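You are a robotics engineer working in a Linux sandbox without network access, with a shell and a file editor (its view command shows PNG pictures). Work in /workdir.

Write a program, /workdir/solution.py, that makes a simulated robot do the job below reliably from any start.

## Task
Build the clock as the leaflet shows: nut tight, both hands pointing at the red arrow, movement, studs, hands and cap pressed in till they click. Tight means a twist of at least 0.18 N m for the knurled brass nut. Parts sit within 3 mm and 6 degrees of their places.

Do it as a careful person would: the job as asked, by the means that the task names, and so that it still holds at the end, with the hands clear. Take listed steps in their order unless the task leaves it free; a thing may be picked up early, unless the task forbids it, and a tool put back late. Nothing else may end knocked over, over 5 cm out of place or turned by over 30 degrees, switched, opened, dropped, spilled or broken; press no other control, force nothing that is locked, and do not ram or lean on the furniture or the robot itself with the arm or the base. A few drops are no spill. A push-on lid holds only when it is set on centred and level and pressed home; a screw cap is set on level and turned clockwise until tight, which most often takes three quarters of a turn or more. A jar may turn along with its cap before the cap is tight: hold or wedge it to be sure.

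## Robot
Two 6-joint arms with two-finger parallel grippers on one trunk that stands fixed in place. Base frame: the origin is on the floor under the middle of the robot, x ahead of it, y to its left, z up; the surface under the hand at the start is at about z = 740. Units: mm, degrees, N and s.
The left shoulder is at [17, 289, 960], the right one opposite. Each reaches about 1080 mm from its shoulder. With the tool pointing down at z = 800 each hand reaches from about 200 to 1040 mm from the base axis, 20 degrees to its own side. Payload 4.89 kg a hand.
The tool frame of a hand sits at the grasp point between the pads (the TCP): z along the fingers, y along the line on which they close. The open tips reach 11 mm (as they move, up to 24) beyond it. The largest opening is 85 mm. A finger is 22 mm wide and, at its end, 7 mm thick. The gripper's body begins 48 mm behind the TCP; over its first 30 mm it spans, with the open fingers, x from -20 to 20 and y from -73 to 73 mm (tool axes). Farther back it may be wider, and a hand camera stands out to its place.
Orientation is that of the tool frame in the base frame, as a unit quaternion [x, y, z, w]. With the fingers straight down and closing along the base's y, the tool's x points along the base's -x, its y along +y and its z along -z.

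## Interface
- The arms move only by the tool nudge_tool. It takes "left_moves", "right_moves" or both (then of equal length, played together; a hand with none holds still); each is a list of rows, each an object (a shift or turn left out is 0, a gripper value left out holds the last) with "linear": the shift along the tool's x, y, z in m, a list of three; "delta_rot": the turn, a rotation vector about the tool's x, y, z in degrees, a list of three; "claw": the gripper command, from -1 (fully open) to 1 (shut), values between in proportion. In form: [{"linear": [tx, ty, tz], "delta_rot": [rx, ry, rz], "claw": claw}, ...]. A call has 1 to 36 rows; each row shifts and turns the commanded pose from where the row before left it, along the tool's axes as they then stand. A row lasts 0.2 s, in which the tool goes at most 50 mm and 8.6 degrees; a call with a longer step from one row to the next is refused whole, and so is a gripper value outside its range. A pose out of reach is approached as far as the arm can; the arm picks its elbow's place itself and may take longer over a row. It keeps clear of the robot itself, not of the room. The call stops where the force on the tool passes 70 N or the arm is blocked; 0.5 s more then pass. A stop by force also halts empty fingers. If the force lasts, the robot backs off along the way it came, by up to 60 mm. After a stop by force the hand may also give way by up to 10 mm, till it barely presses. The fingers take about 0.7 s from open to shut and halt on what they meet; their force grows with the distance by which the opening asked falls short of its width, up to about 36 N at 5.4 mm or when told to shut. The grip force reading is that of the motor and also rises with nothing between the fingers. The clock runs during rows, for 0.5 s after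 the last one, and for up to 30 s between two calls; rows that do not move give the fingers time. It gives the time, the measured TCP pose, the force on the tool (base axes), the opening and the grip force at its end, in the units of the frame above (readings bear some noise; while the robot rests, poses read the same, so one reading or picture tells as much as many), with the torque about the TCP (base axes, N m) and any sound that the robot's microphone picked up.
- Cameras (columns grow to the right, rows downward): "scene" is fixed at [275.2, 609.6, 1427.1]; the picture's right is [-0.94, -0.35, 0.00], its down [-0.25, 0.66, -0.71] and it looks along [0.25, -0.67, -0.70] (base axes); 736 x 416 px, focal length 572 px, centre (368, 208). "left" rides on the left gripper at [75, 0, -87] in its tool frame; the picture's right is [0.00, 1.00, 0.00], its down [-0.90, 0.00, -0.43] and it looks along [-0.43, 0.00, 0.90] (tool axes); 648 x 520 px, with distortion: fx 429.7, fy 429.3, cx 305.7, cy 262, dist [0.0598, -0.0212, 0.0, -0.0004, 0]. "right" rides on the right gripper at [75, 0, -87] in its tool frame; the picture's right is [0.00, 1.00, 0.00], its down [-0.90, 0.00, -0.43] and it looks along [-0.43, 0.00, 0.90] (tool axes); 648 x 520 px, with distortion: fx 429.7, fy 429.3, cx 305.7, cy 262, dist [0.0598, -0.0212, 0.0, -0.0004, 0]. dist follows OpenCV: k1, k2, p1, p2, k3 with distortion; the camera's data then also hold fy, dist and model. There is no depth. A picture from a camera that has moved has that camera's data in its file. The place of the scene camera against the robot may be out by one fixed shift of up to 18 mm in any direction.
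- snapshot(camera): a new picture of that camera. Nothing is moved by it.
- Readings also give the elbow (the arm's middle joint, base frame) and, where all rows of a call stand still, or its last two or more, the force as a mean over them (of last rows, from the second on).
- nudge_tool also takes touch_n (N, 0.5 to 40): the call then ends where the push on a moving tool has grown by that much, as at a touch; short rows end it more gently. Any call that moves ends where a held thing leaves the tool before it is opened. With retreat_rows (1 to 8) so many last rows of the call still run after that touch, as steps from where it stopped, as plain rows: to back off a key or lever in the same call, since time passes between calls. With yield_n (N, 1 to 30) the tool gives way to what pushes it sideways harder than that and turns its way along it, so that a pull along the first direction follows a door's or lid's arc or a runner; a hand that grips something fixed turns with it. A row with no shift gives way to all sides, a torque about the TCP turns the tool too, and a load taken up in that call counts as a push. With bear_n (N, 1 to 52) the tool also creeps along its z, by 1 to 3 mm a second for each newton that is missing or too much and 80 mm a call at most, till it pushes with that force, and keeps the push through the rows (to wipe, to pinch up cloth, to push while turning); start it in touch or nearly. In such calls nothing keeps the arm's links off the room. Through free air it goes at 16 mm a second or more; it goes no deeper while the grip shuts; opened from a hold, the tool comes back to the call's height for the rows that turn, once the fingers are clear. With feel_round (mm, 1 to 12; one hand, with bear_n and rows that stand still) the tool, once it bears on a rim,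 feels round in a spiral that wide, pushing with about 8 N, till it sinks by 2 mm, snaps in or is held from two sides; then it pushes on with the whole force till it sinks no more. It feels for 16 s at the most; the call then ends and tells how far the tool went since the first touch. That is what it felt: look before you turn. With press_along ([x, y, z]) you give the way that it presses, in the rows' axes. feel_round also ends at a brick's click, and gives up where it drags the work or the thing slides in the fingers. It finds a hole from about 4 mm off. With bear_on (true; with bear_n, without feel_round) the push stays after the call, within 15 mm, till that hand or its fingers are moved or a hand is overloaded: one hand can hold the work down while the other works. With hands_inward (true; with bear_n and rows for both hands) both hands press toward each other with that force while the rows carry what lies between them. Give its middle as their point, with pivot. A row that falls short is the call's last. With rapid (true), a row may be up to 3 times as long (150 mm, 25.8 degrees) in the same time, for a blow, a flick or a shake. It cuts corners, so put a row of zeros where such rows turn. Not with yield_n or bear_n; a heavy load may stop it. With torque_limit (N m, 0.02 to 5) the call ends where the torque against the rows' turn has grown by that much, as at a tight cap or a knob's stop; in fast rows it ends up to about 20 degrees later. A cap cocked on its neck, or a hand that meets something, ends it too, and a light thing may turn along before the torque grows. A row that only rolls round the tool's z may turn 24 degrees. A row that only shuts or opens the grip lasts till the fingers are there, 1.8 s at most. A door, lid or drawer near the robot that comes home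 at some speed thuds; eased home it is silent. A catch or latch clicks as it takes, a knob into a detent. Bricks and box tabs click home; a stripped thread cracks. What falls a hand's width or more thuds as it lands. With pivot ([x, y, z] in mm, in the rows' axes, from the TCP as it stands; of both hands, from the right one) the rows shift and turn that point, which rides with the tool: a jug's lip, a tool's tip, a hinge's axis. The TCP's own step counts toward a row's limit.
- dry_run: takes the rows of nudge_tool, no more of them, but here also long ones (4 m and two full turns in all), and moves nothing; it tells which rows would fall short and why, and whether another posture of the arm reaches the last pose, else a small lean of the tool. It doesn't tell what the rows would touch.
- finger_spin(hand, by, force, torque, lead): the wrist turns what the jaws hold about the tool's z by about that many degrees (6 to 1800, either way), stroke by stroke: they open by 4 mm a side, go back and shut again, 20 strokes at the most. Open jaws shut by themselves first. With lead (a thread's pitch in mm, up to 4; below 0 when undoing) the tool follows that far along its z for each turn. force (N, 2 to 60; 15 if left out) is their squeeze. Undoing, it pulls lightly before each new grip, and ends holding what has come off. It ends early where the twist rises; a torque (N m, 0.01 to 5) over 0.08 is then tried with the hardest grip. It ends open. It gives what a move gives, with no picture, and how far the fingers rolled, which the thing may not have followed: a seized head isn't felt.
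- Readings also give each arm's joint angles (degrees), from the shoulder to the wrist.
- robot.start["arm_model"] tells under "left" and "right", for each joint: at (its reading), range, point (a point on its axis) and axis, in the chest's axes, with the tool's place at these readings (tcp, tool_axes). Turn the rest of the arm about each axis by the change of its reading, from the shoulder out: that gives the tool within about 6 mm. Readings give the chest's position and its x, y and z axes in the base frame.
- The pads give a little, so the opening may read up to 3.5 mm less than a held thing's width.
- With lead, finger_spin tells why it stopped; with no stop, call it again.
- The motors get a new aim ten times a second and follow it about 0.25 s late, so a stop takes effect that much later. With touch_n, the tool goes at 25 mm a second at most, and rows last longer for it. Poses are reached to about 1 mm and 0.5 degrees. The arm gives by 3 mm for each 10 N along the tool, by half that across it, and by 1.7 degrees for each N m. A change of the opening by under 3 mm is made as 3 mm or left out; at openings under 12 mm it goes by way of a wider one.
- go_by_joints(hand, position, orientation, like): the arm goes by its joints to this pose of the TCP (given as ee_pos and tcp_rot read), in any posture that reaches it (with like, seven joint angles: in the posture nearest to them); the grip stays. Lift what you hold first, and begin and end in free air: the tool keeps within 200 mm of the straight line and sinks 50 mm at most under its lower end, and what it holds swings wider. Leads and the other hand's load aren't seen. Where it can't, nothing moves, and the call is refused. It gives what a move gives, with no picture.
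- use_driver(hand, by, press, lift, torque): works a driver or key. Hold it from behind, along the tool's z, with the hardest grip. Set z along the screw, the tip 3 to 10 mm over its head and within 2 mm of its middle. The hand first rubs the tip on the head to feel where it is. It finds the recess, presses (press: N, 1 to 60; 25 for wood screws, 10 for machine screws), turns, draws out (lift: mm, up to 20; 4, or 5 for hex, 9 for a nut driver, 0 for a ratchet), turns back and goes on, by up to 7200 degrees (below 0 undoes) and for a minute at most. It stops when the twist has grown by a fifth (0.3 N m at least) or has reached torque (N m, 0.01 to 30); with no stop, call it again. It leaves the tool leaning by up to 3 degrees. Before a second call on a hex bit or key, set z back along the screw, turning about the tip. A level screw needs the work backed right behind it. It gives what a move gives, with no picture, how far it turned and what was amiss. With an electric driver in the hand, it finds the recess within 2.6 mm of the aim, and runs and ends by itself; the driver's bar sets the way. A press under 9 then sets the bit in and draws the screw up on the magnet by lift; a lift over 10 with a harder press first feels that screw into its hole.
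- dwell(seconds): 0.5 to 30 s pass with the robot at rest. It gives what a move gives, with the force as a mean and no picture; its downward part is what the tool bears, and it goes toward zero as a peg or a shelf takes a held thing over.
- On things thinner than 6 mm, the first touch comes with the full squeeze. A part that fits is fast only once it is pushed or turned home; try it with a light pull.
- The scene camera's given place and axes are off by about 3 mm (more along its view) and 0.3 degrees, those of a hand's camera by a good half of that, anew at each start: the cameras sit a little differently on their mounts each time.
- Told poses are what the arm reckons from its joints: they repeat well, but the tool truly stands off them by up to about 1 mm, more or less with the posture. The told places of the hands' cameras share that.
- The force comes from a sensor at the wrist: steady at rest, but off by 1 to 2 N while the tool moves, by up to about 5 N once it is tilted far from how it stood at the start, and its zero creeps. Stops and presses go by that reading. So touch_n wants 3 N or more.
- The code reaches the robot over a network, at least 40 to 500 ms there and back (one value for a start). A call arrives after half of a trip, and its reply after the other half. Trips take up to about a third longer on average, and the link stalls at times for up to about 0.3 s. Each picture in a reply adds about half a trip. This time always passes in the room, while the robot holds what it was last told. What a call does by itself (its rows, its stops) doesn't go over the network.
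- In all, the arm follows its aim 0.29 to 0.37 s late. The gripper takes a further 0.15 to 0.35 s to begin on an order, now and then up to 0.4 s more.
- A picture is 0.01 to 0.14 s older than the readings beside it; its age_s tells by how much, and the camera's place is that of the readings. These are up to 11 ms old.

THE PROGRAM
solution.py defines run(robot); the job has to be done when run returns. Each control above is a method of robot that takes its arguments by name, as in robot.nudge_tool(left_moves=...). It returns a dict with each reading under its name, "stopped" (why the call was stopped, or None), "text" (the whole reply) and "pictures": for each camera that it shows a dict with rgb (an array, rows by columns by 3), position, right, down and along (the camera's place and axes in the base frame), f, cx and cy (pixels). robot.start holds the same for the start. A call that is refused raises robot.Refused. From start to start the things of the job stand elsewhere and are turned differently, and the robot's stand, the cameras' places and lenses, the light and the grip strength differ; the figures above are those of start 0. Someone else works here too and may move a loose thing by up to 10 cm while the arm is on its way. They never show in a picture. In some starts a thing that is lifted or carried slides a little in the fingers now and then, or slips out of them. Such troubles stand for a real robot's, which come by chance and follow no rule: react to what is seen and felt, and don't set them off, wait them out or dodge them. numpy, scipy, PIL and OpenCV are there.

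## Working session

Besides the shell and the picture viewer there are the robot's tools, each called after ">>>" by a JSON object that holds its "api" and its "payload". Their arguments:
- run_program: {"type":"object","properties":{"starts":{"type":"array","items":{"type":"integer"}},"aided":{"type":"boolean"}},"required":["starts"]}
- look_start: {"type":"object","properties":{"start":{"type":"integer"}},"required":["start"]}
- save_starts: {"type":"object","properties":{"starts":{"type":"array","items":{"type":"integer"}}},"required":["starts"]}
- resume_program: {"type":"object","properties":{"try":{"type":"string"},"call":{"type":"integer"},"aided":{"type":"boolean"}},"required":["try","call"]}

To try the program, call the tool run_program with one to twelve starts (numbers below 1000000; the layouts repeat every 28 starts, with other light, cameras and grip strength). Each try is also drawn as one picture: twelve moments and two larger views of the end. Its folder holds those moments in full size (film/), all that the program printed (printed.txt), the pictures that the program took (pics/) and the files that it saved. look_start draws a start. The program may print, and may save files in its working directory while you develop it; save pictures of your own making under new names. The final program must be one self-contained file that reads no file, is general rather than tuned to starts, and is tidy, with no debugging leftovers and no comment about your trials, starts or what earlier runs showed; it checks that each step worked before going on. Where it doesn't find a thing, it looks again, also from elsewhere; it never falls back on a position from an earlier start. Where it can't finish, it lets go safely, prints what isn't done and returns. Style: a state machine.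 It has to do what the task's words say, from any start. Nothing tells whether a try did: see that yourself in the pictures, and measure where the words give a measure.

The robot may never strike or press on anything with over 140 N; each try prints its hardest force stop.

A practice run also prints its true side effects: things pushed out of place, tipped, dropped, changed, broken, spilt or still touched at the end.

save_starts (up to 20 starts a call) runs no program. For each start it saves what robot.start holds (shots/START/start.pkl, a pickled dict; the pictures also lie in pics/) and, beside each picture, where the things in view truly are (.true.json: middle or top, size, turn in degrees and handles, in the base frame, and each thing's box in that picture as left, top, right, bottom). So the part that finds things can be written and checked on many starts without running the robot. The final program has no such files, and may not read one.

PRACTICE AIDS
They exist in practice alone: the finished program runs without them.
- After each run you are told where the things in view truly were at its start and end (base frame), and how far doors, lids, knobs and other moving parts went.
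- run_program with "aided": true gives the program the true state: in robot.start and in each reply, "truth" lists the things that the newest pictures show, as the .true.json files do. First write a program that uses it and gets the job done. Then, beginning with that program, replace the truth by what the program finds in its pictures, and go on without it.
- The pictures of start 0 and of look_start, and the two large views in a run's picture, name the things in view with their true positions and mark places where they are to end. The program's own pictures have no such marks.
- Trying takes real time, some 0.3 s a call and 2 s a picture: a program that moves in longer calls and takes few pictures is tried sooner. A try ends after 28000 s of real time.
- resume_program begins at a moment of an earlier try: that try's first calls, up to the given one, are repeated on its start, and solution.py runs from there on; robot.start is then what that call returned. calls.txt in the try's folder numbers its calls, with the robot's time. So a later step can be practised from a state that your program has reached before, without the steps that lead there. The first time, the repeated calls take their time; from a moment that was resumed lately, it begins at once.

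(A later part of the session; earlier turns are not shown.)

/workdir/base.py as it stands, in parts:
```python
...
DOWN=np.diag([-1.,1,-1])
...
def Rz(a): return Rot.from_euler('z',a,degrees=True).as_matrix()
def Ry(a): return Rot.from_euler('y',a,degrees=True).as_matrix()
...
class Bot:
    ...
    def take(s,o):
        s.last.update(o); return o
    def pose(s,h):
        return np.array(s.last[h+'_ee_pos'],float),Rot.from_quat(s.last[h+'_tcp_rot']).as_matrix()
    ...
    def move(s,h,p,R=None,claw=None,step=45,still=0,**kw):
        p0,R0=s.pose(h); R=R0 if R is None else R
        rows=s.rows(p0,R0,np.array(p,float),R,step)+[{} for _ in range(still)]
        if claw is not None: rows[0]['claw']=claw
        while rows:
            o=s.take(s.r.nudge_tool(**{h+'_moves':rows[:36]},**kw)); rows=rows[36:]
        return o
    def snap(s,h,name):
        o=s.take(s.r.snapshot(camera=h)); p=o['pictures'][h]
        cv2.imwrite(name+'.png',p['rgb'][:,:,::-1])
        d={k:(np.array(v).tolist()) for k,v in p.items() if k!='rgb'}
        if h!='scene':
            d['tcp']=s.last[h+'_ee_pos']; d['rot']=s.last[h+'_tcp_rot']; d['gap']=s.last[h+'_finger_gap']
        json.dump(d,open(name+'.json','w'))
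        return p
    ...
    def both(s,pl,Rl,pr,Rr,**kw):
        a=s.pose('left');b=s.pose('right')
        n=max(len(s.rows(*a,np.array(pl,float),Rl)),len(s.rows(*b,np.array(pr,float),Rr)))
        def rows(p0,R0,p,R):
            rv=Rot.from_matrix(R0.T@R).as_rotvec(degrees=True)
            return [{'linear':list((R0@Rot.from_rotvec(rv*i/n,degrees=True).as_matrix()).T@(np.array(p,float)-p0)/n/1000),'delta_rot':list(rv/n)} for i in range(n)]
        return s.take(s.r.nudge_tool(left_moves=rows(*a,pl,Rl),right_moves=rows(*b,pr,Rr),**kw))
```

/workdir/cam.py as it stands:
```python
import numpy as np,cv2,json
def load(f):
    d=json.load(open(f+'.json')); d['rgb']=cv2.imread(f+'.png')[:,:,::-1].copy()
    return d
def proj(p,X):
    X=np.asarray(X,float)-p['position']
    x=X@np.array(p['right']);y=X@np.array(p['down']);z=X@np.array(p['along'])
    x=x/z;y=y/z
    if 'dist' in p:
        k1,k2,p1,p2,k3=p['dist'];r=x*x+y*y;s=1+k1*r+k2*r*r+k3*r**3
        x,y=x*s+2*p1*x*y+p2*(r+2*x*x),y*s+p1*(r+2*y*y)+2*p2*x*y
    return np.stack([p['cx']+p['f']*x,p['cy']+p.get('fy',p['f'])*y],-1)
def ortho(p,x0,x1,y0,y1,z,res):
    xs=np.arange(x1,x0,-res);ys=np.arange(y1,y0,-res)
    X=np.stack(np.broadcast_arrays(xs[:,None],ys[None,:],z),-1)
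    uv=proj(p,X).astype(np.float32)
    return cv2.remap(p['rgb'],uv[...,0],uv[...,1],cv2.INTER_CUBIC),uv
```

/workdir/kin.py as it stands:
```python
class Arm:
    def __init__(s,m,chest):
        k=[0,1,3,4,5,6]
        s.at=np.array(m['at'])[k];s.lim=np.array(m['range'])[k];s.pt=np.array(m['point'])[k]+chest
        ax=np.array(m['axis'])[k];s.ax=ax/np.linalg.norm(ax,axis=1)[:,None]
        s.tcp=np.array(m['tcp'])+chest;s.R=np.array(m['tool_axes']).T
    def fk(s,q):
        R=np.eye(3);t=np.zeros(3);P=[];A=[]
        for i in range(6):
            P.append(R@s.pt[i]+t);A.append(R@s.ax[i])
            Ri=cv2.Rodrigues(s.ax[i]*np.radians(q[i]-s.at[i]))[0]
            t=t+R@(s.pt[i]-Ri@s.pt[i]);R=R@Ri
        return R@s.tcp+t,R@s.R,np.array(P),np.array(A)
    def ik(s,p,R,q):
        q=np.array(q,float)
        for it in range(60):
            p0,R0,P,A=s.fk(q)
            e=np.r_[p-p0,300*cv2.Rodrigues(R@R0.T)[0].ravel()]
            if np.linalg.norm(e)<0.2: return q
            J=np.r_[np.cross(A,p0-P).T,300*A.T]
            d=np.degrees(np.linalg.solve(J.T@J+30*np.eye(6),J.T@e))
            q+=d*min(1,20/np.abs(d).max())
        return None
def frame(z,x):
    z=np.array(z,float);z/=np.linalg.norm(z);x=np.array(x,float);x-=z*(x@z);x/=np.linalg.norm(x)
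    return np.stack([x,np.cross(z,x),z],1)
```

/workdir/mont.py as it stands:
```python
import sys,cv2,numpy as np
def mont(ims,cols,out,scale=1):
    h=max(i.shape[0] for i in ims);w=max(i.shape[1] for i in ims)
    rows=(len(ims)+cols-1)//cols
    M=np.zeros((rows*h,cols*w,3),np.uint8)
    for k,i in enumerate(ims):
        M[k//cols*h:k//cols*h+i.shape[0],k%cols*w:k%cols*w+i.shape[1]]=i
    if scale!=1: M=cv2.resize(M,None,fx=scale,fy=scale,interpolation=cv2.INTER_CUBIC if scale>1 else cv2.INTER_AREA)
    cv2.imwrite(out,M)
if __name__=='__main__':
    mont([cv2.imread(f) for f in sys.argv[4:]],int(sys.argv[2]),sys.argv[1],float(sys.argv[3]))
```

```bash
cd /workdir; cat > e1.py <<'E'
def run(robot):
    np.set_printoptions(precision=2,suppress=True)
    b=Bot(robot)
    def rep(tag,o,h='left'):
        print(tag,o['time_s'],o[h+'_ee_pos'],o[h+'_tcp_rot'],o[h+'_wrist_force'],o[h+'_finger_gap'],o[h+'_grasp_force'],o['stopped'])
    T=np.array([560,200,900.])
    rep('go',b.move('left',T,DOWN))
    rep('still',b.take(robot.nudge_tool(left_moves=[{}])))
    rep('still',b.take(robot.nudge_tool(left_moves=[{}])))
    for i in range(3): rep('corr',b.move('left',T,DOWN))
    for d in [.2,.5,1,-1,-.5]: rep(f'dy {d}',b.take(robot.nudge_tool(left_moves=[{'linear':[0,d/1000,0]}])))
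    for T in [[600,100,820],[500,300,860],[520,280,830]]:
        rep('go',b.move('left',T,DOWN)); rep('corr',b.move('left',T,DOWN))
    H=np.array([520,0,880.])
    RG=frame([0,-1,-1],[0,1,-1]);RR=frame([0,1,-1],[-1,0,0])
    b.both(H-RG[:,2]*18,RG,H-RR[:,2]*200,RR)
    for c in [-1,-.5,0,.3,.5,.7,.86,1]:
        o=b.take(robot.nudge_tool(left_moves=[{'claw':c}])); rep(f'claw {c}',o)
        if c in (-1,0,.5,1): b.snap('right',f'g{c}')
        b.snap('left',f'f{c}')
    b.take(robot.nudge_tool(left_moves=[{'claw':.86}],right_moves=[{'claw':.3}]))
    for d in [80,60,50,44,40,37]:
        o=b.move('right',H-RR[:,2]*d,RR); rep(f'd {d} {H-RR[:,2]*d}',o,'right'); print(o['left_ee_pos'],[l for l in o['text'].split('\n') if not l.startswith(('left','right','chest','time'))])
    b.snap('right','near');b.snap('left','nearl');b.snap('scene','sc')
E
cat base.py kin.py e1.py > solution.py
```

```text
(no output)
```

>>> {"api": "run_program", "payload": {"starts": [0]}}

```text
start 0: the program ran to its end; ended at 61 s after 48 calls; force stops 0; side effects: none; picture: runs/007_start0/film.png
truly, at the start (base frame, mm): marbled clock dial middle [656.0, -22.0, 748.0], turned 179.0 degrees; yellow centre cover middle [690.0, 269.0, 745.0], turned 112.0 degrees; steel washer middle [709.0, -291.0, 758.0], turned -80.0 degrees; small orange stud middle [473.0, 234.0, 748.0], turned -94.0 degrees; large teal stud middle [454.0, 76.0, 750.0], turned -92.0 degrees; small orange stud middle [496.0, 138.0, 748.0], turned 57.0 degrees; small orange stud middle [558.0, 288.0, 748.0], turned 142.0 degrees; small orange stud middle [625.0, 186.0, 748.0], turned 29.0 degrees; large teal stud middle [583.0, 138.0, 760.0], turned -90.0 degrees; small orange stud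 middle [436.0, -141.0, 750.0], turned 143.0 degrees; small orange stud middle [541.0, -220.0, 760.0], turned -90.0 degrees; large teal stud middle [488.0, -285.0, 750.0], turned 53.0 degrees; large teal stud middle [583.0, -178.0, 760.0], turned -90.0 degrees; small orange stud middle [583.0, -220.0, 760.0], turned -90.0 degrees; small orange stud middle [616.0, -259.0, 748.0], turned -166.0 degrees; clock movement middle [723.0, 139.0, 758.0], turned -15.0 degrees
truly, at the end (base frame, mm): marbled clock dial middle [656.0, -22.0, 748.0], turned 179.0 degrees; yellow centre cover middle [690.0, 269.0, 745.0], turned 112.0 degrees; steel washer middle [709.0, -291.0, 758.0], turned -80.0 degrees; small orange stud middle [473.0, 234.0, 748.0], turned -94.0 degrees; large teal stud middle [454.0, 76.0, 750.0], turned -92.0 degrees; small orange stud middle [496.0, 138.0, 748.0], turned 57.0 degrees; small orange stud middle [558.0, 288.0, 748.0], turned 142.0 degrees; large teal stud middle [583.0, 138.0, 760.0], turned -90.0 degrees; small orange stud middle [436.0, -141.0, 750.0], turned 143.0 degrees; small orange stud middle [541.0, -220.0, 760.0], turned -90.0 degrees; large teal stud middle [488.0, -285.0, 750.0], turned 53.0 degrees; large teal stud middle [583.0, -178.0, 760.0], turned -90.0 degrees; small orange stud middle [583.0, -220.0, 760.0], turned -90.0 degrees; small orange stud middle [616.0, -259.0, 748.0], turned -166.0 degrees; clock movement middle [723.0, 139.0, 758.0], turned -15.0 degrees; knurled brass nut middle [403.0, -306.0, 744.0], turned 122.0 degrees
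, 1.0, 0.0, 0.0] [0.4, -0.6, 0.0] 85.3 0.0 None
dy 0.5 10.9 [559.2, 199.9, 899.9] [0.0, 1.0, 0.0, 0.0] [0.4, -0.5, 0.0] 85.3 0.0 None
dy 1 12.2 [559.9, 201.1, 899.7] [0.0, 1.0, 0.0, 0.0] [0.4, -1.0, -0.6] 85.3 0.0 None
dy -1 13.6 [559.4, 199.7, 899.8] [0.0, 1.0, 0.0, 0.001] [0.5, -0.3, -0.3] 85.3 0.2 None
dy -0.5 14.8 [559.4, 199.7, 899.9] [0.0, 1.0, 0.0, 0.0] [0.4, -0.3, -0.2] 85.3 0.0 None
go 16.5 [599.5, 100.2, 820.0] [0.0, 1.0, 0.002, -0.001] [0.1, -1.4, 0.1] 85.3 0.1 None
corr 17.8 [601.0, 99.7, 820.2] [0.0, 1.0, 0.0, 0.0] [-0.3, -0.6, 0.2] 85.3 0.0 None
go 20.1 [499.7, 300.5, 859.5] [0.0, 1.0, -0.002, 0.002] [0.0, 0.0, -0.4] 85.3 0.1 None
corr 21.4 [499.7, 300.3, 859.5] [0.0, 1.0, 0.0, 0.001] [0.0, -0.3, -0.5] 85.3 0.0 None
go 22.7 [520.0, 279.2, 829.9] [0.0, 1.0, -0.001, -0.005] [0.4, -0.7, -0.4] 85.3 0.0 None
corr 24.0 [520.3, 280.6, 829.9] [0.0, 1.0, 0.0, 0.001] [0.6, -1.1, -0.7] 85.3 0.0 None
claw -1 29.0 [519.3, 12.6, 892.6] [0.652, 0.655, -0.27, 0.27] [1.7, -0.2, 2.9] 85.3 0.1 None
claw -0.5 32.1 [519.3, 12.6, 892.6] [0.652, 0.655, -0.27, 0.27] [1.6, 0.1, 3.1] 64.4 0.0 None
claw 0 34.7 [519.3, 12.6, 892.6] [0.652, 0.655, -0.27, 0.27] [1.8, 0.0, 3.0] 42.3 0.0 None
claw 0.3 37.5 [519.3, 12.5, 892.6] [0.652, 0.655, -0.27, 0.27] [1.4, -0.2, 3.0] 30.4 0.0 None
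claw 0.5 39.9 [519.3, 12.6, 892.6] [0.652, 0.655, -0.27, 0.27] [1.8, -0.2, 3.0] 21.2 0.0 None
claw 0.7 42.8 [519.3, 12.6, 892.6] [0.652, 0.655, -0.27, 0.27] [1.8, 0.0, 3.1] 12.5 0.1 None
claw 0.86 45.1 [519.3, 12.6, 892.6] [0.652, 0.655, -0.27, 0.27] [1.5, -0.1, 3.0] 6.7 0.0 None
claw 1 47.5 [519.3, 12.6, 892.6] [0.652, 0.655, -0.27, 0.27] [1.5, -0.1, 2.7] 0.0 28.6 None
d 80 [520.   -56.57 936.57] 52.6 [519.9, -57.0, 937.0] [-0.001, 0.924, 0.382, 0.0] [-0.5, -0.2, 2.1] 30.4 0.1 None
[519.3, 12.7, 892.6] []
d 60 [520.   -42.43 922.43] 53.9 [519.7, -42.5, 921.7] [-0.001, 0.924, 0.382, 0.0] [-0.3, -0.4, 1.7] 30.4 0.0 None
[519.3, 12.5, 892.6] []
d 50 [520.   -35.36 915.36] 55.1 [520.0, -35.2, 915.1] [-0.001, 0.924, 0.382, 0.0] [-0.2, -0.7, 2.1] 30.4 0.0 None
[519.3, 12.6, 892.6] []
d 44 [520.   -31.11 911.11] 56.6 [519.7, -31.2, 911.3] [-0.001, 0.924, 0.383, 0.001] [0.0, -0.6, 1.6] 30.4 0.0 None
[519.3, 12.6, 892.6] []
d 40 [520.   -28.28 908.28] 57.8 [520.2, -27.6, 908.2] [-0.001, 0.924, 0.383, 0.001] [-0.1, -0.3, 2.2] 30.4 0.0 None
[519.3, 12.6, 892.6] []
d 37 [520.   -26.16 906.16] 59.1 [519.9, -26.9, 906.1] [-0.001, 0.924, 0.383, 0.001] [-0.6, -0.6, 2.2] 30.4 0.0 None
[519.3, 12.6, 892.6] []
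```

```bash
cd /workdir; d=runs/007_start0; head -9 $d/printed.txt; python3 mont.py v/a.png 3 1 $d/{g-1,g0,g1,f0,f0.5,f0.86,near,nearl}.png $d/sc.png
```

```text
go 1.8 [559.1, 199.9, 900.1] [0.0, 1.0, -0.001, 0.0] [0.4, -0.6, -0.2] 85.3 0.1 None
still 3.1 [559.2, 199.8, 899.7] [0.0, 1.0, 0.0, 0.0] [0.5, -0.6, 0.1] 85.3 0.2 None
still 4.5 [559.2, 199.8, 899.7] [0.0, 1.0, 0.0, 0.0] [0.1, -0.5, 0.0] 85.3 0.2 None
corr 5.7 [560.4, 200.3, 899.9] [0.0, 1.0, 0.0, 0.0] [0.5, -0.8, -0.7] 85.3 0.1 None
corr 7.0 [560.4, 200.3, 899.9] [0.0, 1.0, 0.0, 0.001] [0.3, -0.6, -0.6] 85.3 0.0 None
corr 8.4 [559.2, 199.9, 899.9] [0.0, 1.0, 0.0, 0.001] [0.5, -0.5, -0.2] 85.3 0.1 None
dy 0.2 9.7 [559.2, 199.9, 899.9] [0.0, 1.0, 0.0, 0.0] [0.4, -0.6, 0.0] 85.3 0.0 None
dy 0.5 10.9 [559.2, 199.9, 899.9] [0.0, 1.0, 0.0, 0.0] [0.4, -0.5, 0.0] 85.3 0.0 None
dy 1 12.2 [559.9, 201.1, 899.7] [0.0, 1.0, 0.0, 0.0] [0.4, -1.0, -0.6] 85.3 0.0 None
```

View /workdir/v/a.png

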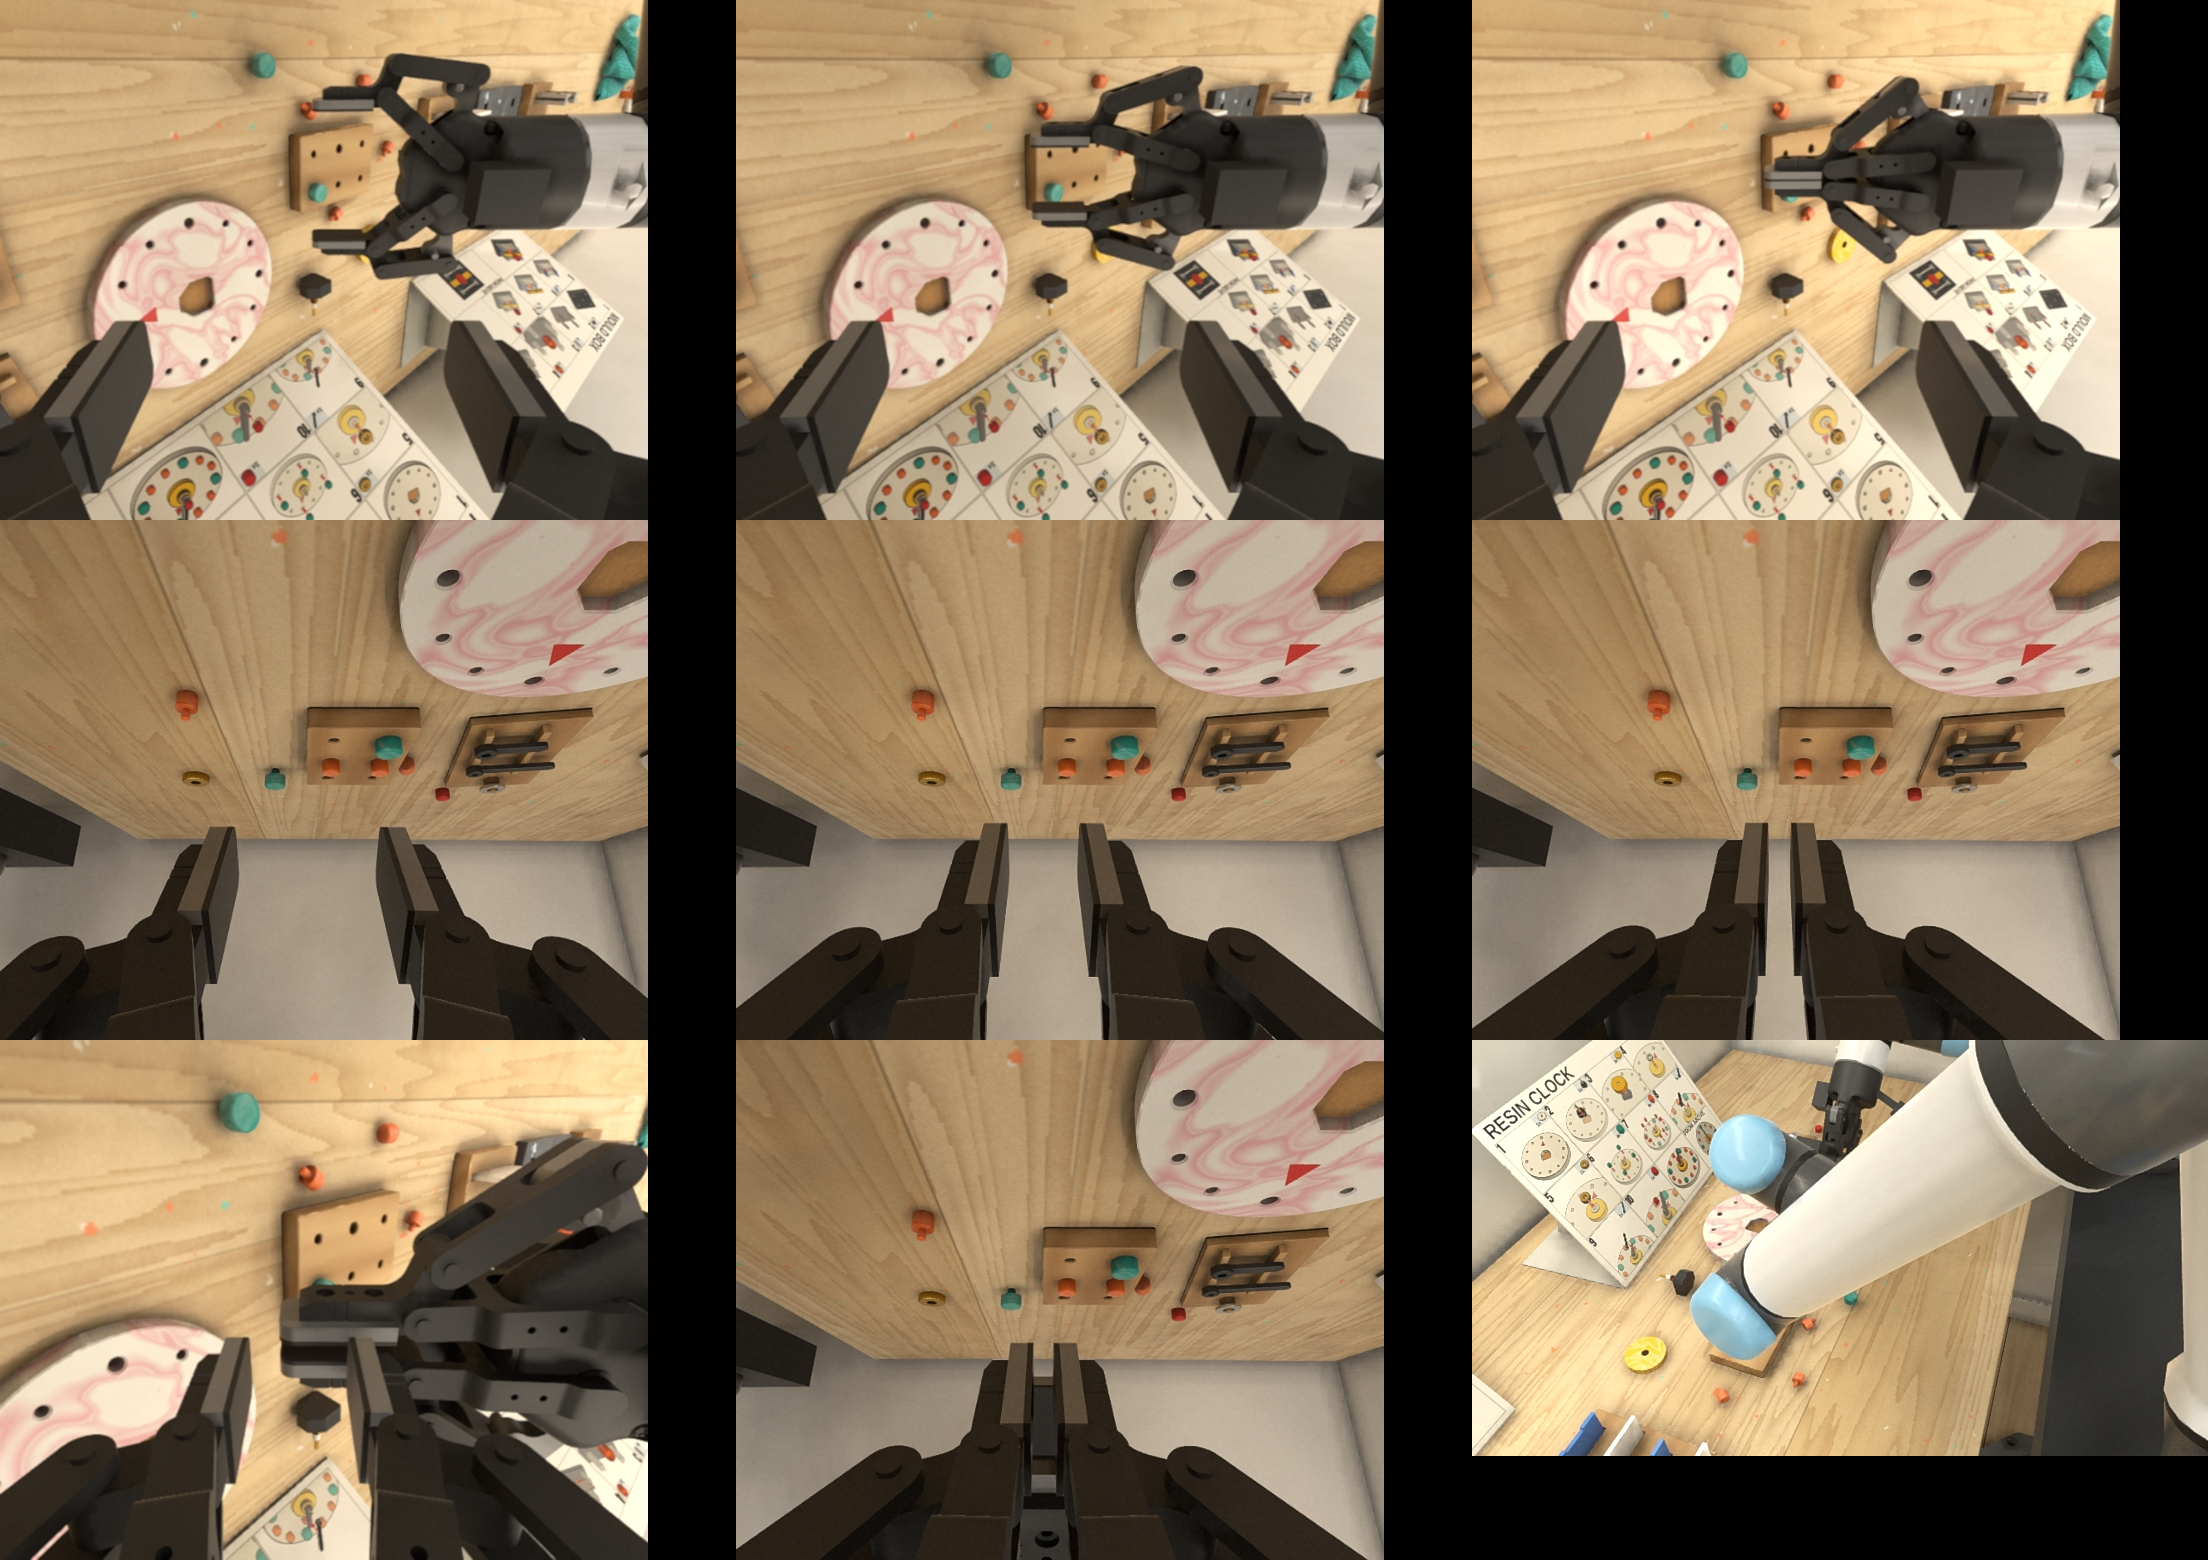

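```bash
cd /workdir; cat > t.py <<'E'
from cam import *
from mont import mont
d='runs/005_start0/'
def crop(n,x,y,z,w=32,res=0.1):
    p=load(d+n);im,_=ortho(p,x-w,x+w,y-w,y+w,float(z),res);im=np.clip((im[:,:,::-1]/255.)**0.6*255,0,255).astype(np.uint8).copy()
    N=im.shape[0]
    for k in range(-30,31,5):
        c=int(N/2+k/res);L=14 if k%10==0 else 7
        for a in [0,N-L]:
            cv2.line(im,(c,a),(c,a+L),(255,0,0),1);cv2.line(im,(a,c),(a+L,c),(255,0,0),1)
    cv2.putText(im,f'{n} z{z}',(20,40),0,.7,(255,0,0),2)
    return im
mont([crop('dial1',656,-22,756),crop('mov0',723,139,758),crop('st0',496,138,748),crop('h0',690,-192,761),crop('w1',705,-236,761),crop('w1',695,-315,760)],3,'v/a.png')
E
python3 t.py
```

```text
(no output)
```

View /workdir/v/a.png

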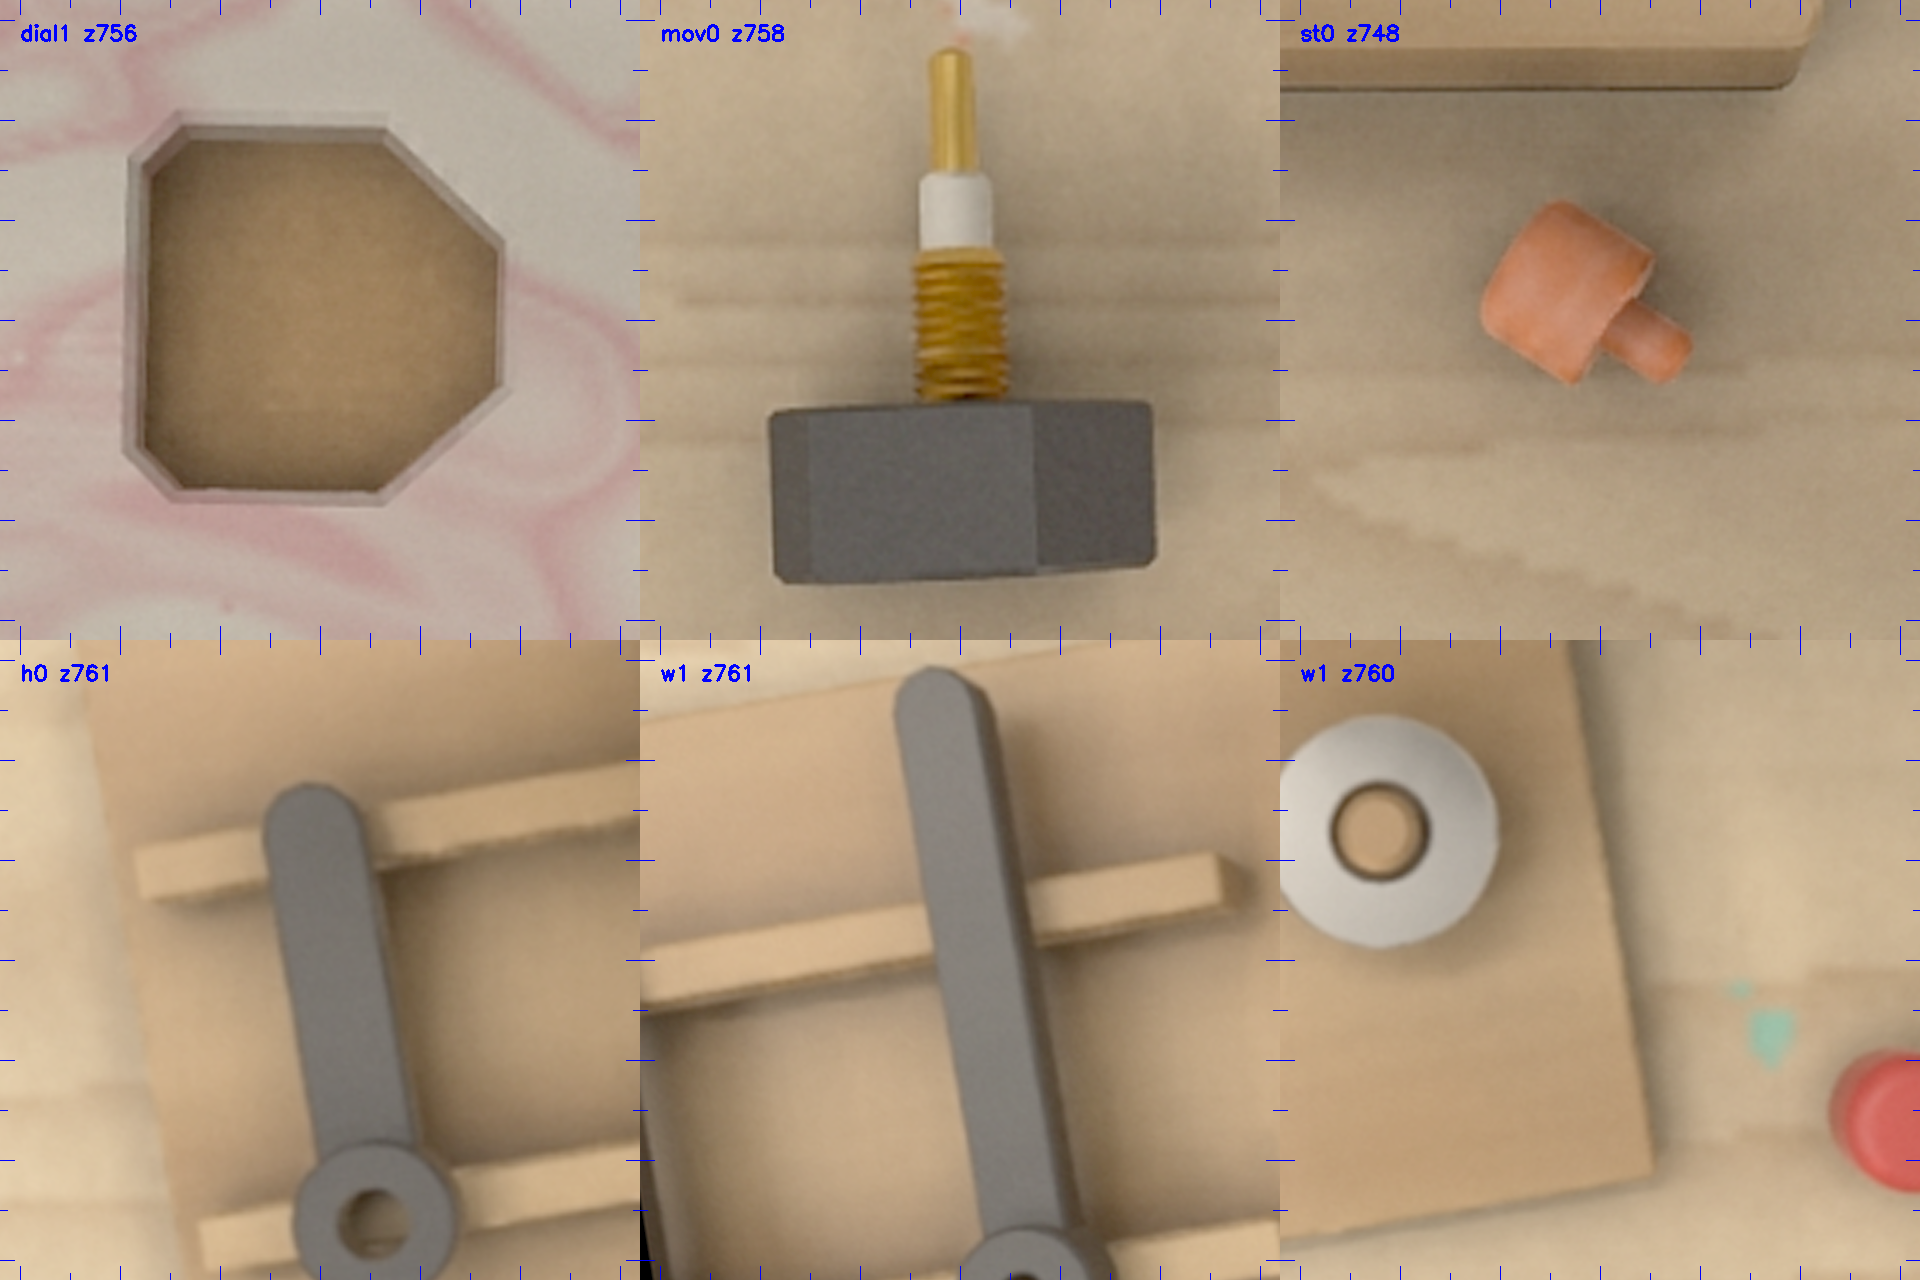

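```bash
cd /workdir
cat > t.py <<'E'
from cam import *
import pickle
np.set_printoptions(precision=2,suppress=True,linewidth=200)
S={}
def truth(s): return json.load(open(f'shots/{s}/pics/000_scene.true.json'))['things']
for s in range(1,13):
  for h in 'LR':
    ps=[load(f'runs/006_start{s}/{h}{k}') for k in range(3)]
    L=np.log(ps[0]['rgb'][100:300].astype(float)+4).reshape(-1,3)
    ref=np.median(np.stack([L[:,0]-L[:,1],L[:,1]-L[:,2],L[:,1]],1),0)
    row={}
    for p in ps:
      Lg=np.log(p['rgb'].astype(float)+4);F=np.stack([Lg[...,0]-Lg[...,1],Lg[...,1]-Lg[...,2],Lg[...,1]],-1)-ref
      for t in truth(s):
        c=np.array(t['centre'],float)
        offs={'marbled clock dial':[(a*40,b*40,8) for a in(-1,1) for b in (-1,1)],'yellow centre cover':[(15,0,5),(-15,0,5)],'steel washer':[(8,0,2),(-8,0,2)]}.get(t['name'],[(0,0,0)])
        if t['name']=='clock movement': continue
        for o in offs:
          u,v=proj(p,c+o).round().astype(int)
          if 5<u<640 and 5<v<310: row.setdefault(t['name'][:12],[]).append(np.median(F[v-2:v+3,u-2:u+3].reshape(-1,3),0))
    print(s,h,ref,'|',' '.join(f"{k[:8]}{np.median(v,0)}" for k,v in sorted(row.items())))
E
python3 t.py
```

```text
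1 L [0.14 0.24 5.09] | large te[-0.69 -0.2  -0.06] marbled [ 0.04 -0.27  0.05] small or[ 0.45  0.16 -0.36] yellow c[0.02 0.31 0.1 ]
1 R [0.17 0.26 5.07] | large te[-0.73 -0.19 -0.07] marbled [ 0.03 -0.26  0.06] small or[ 0.47  0.15 -0.57] steel wa[-0.14 -0.24 -0.12]
2 L [0.18 0.3  5.08] | large te[-0.85 -0.2  -0.13] marbled [-0.11 -0.25  0.16] small or[ 0.45  0.16 -0.52] yellow c[0.05 0.86 0.12]
2 R [0.19 0.3  4.96] | large te[-0.73 -0.2   0.01] marbled [-0.03 -0.26  0.27] small or[ 0.4   0.07 -0.22] steel wa[-0.15 -0.27  0.06]
3 L [0.15 0.29 5.16] | large te[-0.74 -0.21 -0.11] marbled [-0.03 -0.26  0.08] small or[ 0.43  0.11 -0.38]
3 R [0.18 0.29 5.16] | large te[-0.68 -0.21 -0.  ] marbled [-0.01 -0.27  0.19] small or[ 0.39  0.09 -0.33]
4 L [0.14 0.22 5.01] | large te[-0.72 -0.21 -0.06] marbled [ 0.05 -0.28  0.02] small or[ 0.45  0.14 -0.43] yellow c[0.1  0.5  0.01]
4 R [-0.03  0.12  5.07] | large te[-0.72 -0.19 -0.03] marbled [-0.   -0.25  0.19] small or[ 0.46  0.16 -0.34] steel wa[-0.06 -0.15 -0.18]
5 L [0.15 0.25 5.05] | large te[-0.74 -0.2  -0.08] marbled [-0.03 -0.25  0.08] small or[ 0.43  0.11 -0.24] yellow c[0.01 0.25 0.19]
5 R [0.16 0.24 5.01] | large te[-0.67 -0.19  0.08] marbled [-0.03 -0.25  0.26] small or[ 0.43  0.12 -0.25] steel wa[-0.16 -0.25  0.53]
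6 L [0.19 0.3  4.94] | large te[-0.73 -0.21 -0.04] marbled [-0.   -0.26  0.2 ] small or[ 0.45  0.14 -0.21] yellow c[0.02 0.34 0.15]
6 R [0.2  0.31 4.77] | large te[-0.76 -0.22 -0.02] marbled [-0.02 -0.27  0.21] small or[ 0.44  0.12 -0.25] steel wa[-0.16 -0.28  0.21] yellow c[-0.01  0.23  0.3 ]
7 L [0.15 0.26 4.93] | large te[-0.77 -0.22  0.06] marbled [ 0.01 -0.27  0.22] small or[ 0.42  0.09 -0.16] yellow c[0.02 0.37 0.32]
7 R [0.17 0.27 4.92] | large te[-0.68 -0.21  0.04] marbled [-0.05 -0.27  0.32] small or[ 0.44  0.11 -0.34] steel wa[-0.16 -0.28  0.41]
8 L [0.2  0.36 5.23] | large te[-0.7  -0.2  -0.09] marbled [-0.02 -0.26  0.02] small or[ 0.41  0.1  -0.31]
8 R [0.21 0.4  5.16] | large te[-0.68 -0.21 -0.08] marbled [ 0.02 -0.28  0.09] small or[ 0.4   0.09 -0.31]
9 L [0.21 0.37 5.11] | large te[-0.74 -0.21  0.03] marbled [-0.03 -0.26  0.19] small or[ 0.41  0.08 -0.27] yellow c[ 0.2   0.32 -0.02]
9 R [0.2  0.34 4.98] | large te[-0.7  -0.21 -0.04] marbled [-0.05 -0.27  0.26] small or[ 0.47  0.2  -0.55] steel wa[-0.21 -0.33  0.5 ]
10 L [0.2  0.34 4.96] | large te[-0.72 -0.19 -0.07] marbled [-0.04 -0.24  0.13] small or[ 0.41  0.09 -0.27] yellow c[0.04 0.55 0.13]
10 R [0.16 0.3  4.84] | large te[-0.66 -0.19  0.01] marbled [-0.03 -0.25  0.25] small or[ 0.5   0.26 -0.34] steel wa[-0.15 -0.26  0.28]
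11 L [0.19 0.31 4.98] | large te[-0.86 -0.2  -0.09] marbled [-0.04 -0.25  0.1 ] small or[ 0.5   0.19 -0.6 ] yellow c[0.04 0.59 0.01]
11 R [0.21 0.31 4.77] | large te[-0.78 -0.21 -0.04] marbled [-0.04 -0.26  0.21] small or[ 0.38  0.05 -0.16] steel wa[-0.16 -0.28  0.11] yellow c[0.04 0.54 0.18]
12 L [0.16 0.31 5.06] | large te[-0.73 -0.2  -0.06] marbled [ 0.06 -0.27 -0.05] small or[ 0.42  0.1  -0.27] yellow c[0.02 0.26 0.13]
12 R [0.14 0.3  4.98] | large te[-0.7  -0.19  0.06] marbled [ 0.01 -0.27  0.16] small or[ 0.43  0.14 -0.24] steel wa[-0.14 -0.25 -0.04] yellow c[0.01 0.29 0.31]
```

```bash
cd /workdir; cat > e1.py <<'E'
def run(robot):
    np.set_printoptions(precision=2,suppress=True)
    b=Bot(robot)
    D=[np.array(t['centre'],float) for t in robot.start['truth'] if 'dial' in t['name']][0]
    for h,sg in [('left',1),('right',-1)]:
        o='right' if h=='left' else 'left'
        b.move(o,[500,-sg*420,1000],DOWN)
        for k,(yaw,tilt,z) in enumerate([(0,0,900),(90,0,900),(-90,0,900),(0,15,880),(0,-20,860),(0,0,830)]):
            b.move(h,[D[0]-(30 if k>2 else 0),D[1],z],Rz(yaw)@Ry(tilt)@DOWN); b.snap(h,f'{h}{k}')
        b.move(h,[D[0]-30,D[1],900],DOWN,claw=.5); b.snap(h,f'{h}6')
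    h='right'
    b.move(h,[430,-420,900],DOWN,claw=1)
    cmd=b.pose(h)[0]; rng=np.random.default_rng(0)
    for i in range(24):
        d=rng.normal(size=3)*[10,30,3][i%3]; n=[1,4][i//12]
        cmd=cmd+d
        o=b.take(robot.nudge_tool(right_moves=[{'linear':list(DOWN.T@d/n/1000)}]*n))
        print(i,np.linalg.norm(d).round(),np.array(o[h+'_ee_pos'])-cmd,o[h+'_tcp_rot'])
    b.move(h,[430,-420,775],DOWN)
    def rep(tag,o): print(tag,o['time_s'],o[h+'_ee_pos'],o[h+'_wrist_force'],o['stopped'],[l for l in o['text'].split('\n') if not l.startswith(('left_','right_','chest','time','left j','right j'))])
    rep('touch',b.take(robot.nudge_tool(right_moves=[{'linear':[0,0,.002]}]*10,touch_n=4)))
    rep('still',b.take(robot.nudge_tool(right_moves=[{}]*2)))
    rep('up10',b.take(robot.nudge_tool(right_moves=[{'linear':[0,0,-.01]}])))
    rep('touch',b.take(robot.nudge_tool(right_moves=[{'linear':[0,0,.02]}],touch_n=4)))
    rep('up10',b.take(robot.nudge_tool(right_moves=[{'linear':[0,0,-.01]}])))
    rep('down 14',b.take(robot.nudge_tool(right_moves=[{'linear':[0,0,.007]}]*2)))
    rep('up10',b.take(robot.nudge_tool(right_moves=[{'linear':[0,0,-.01]}])))
    rep('bear',b.take(robot.nudge_tool(right_moves=[{}]*10,bear_n=20)))
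    rep('still',b.take(robot.nudge_tool(right_moves=[{}]*2)))
    rep('up10',b.take(robot.nudge_tool(right_moves=[{'linear':[0,0,-.01]}])))
E
cat base.py kin.py e1.py > solution.py
```

```text
(no output)
```

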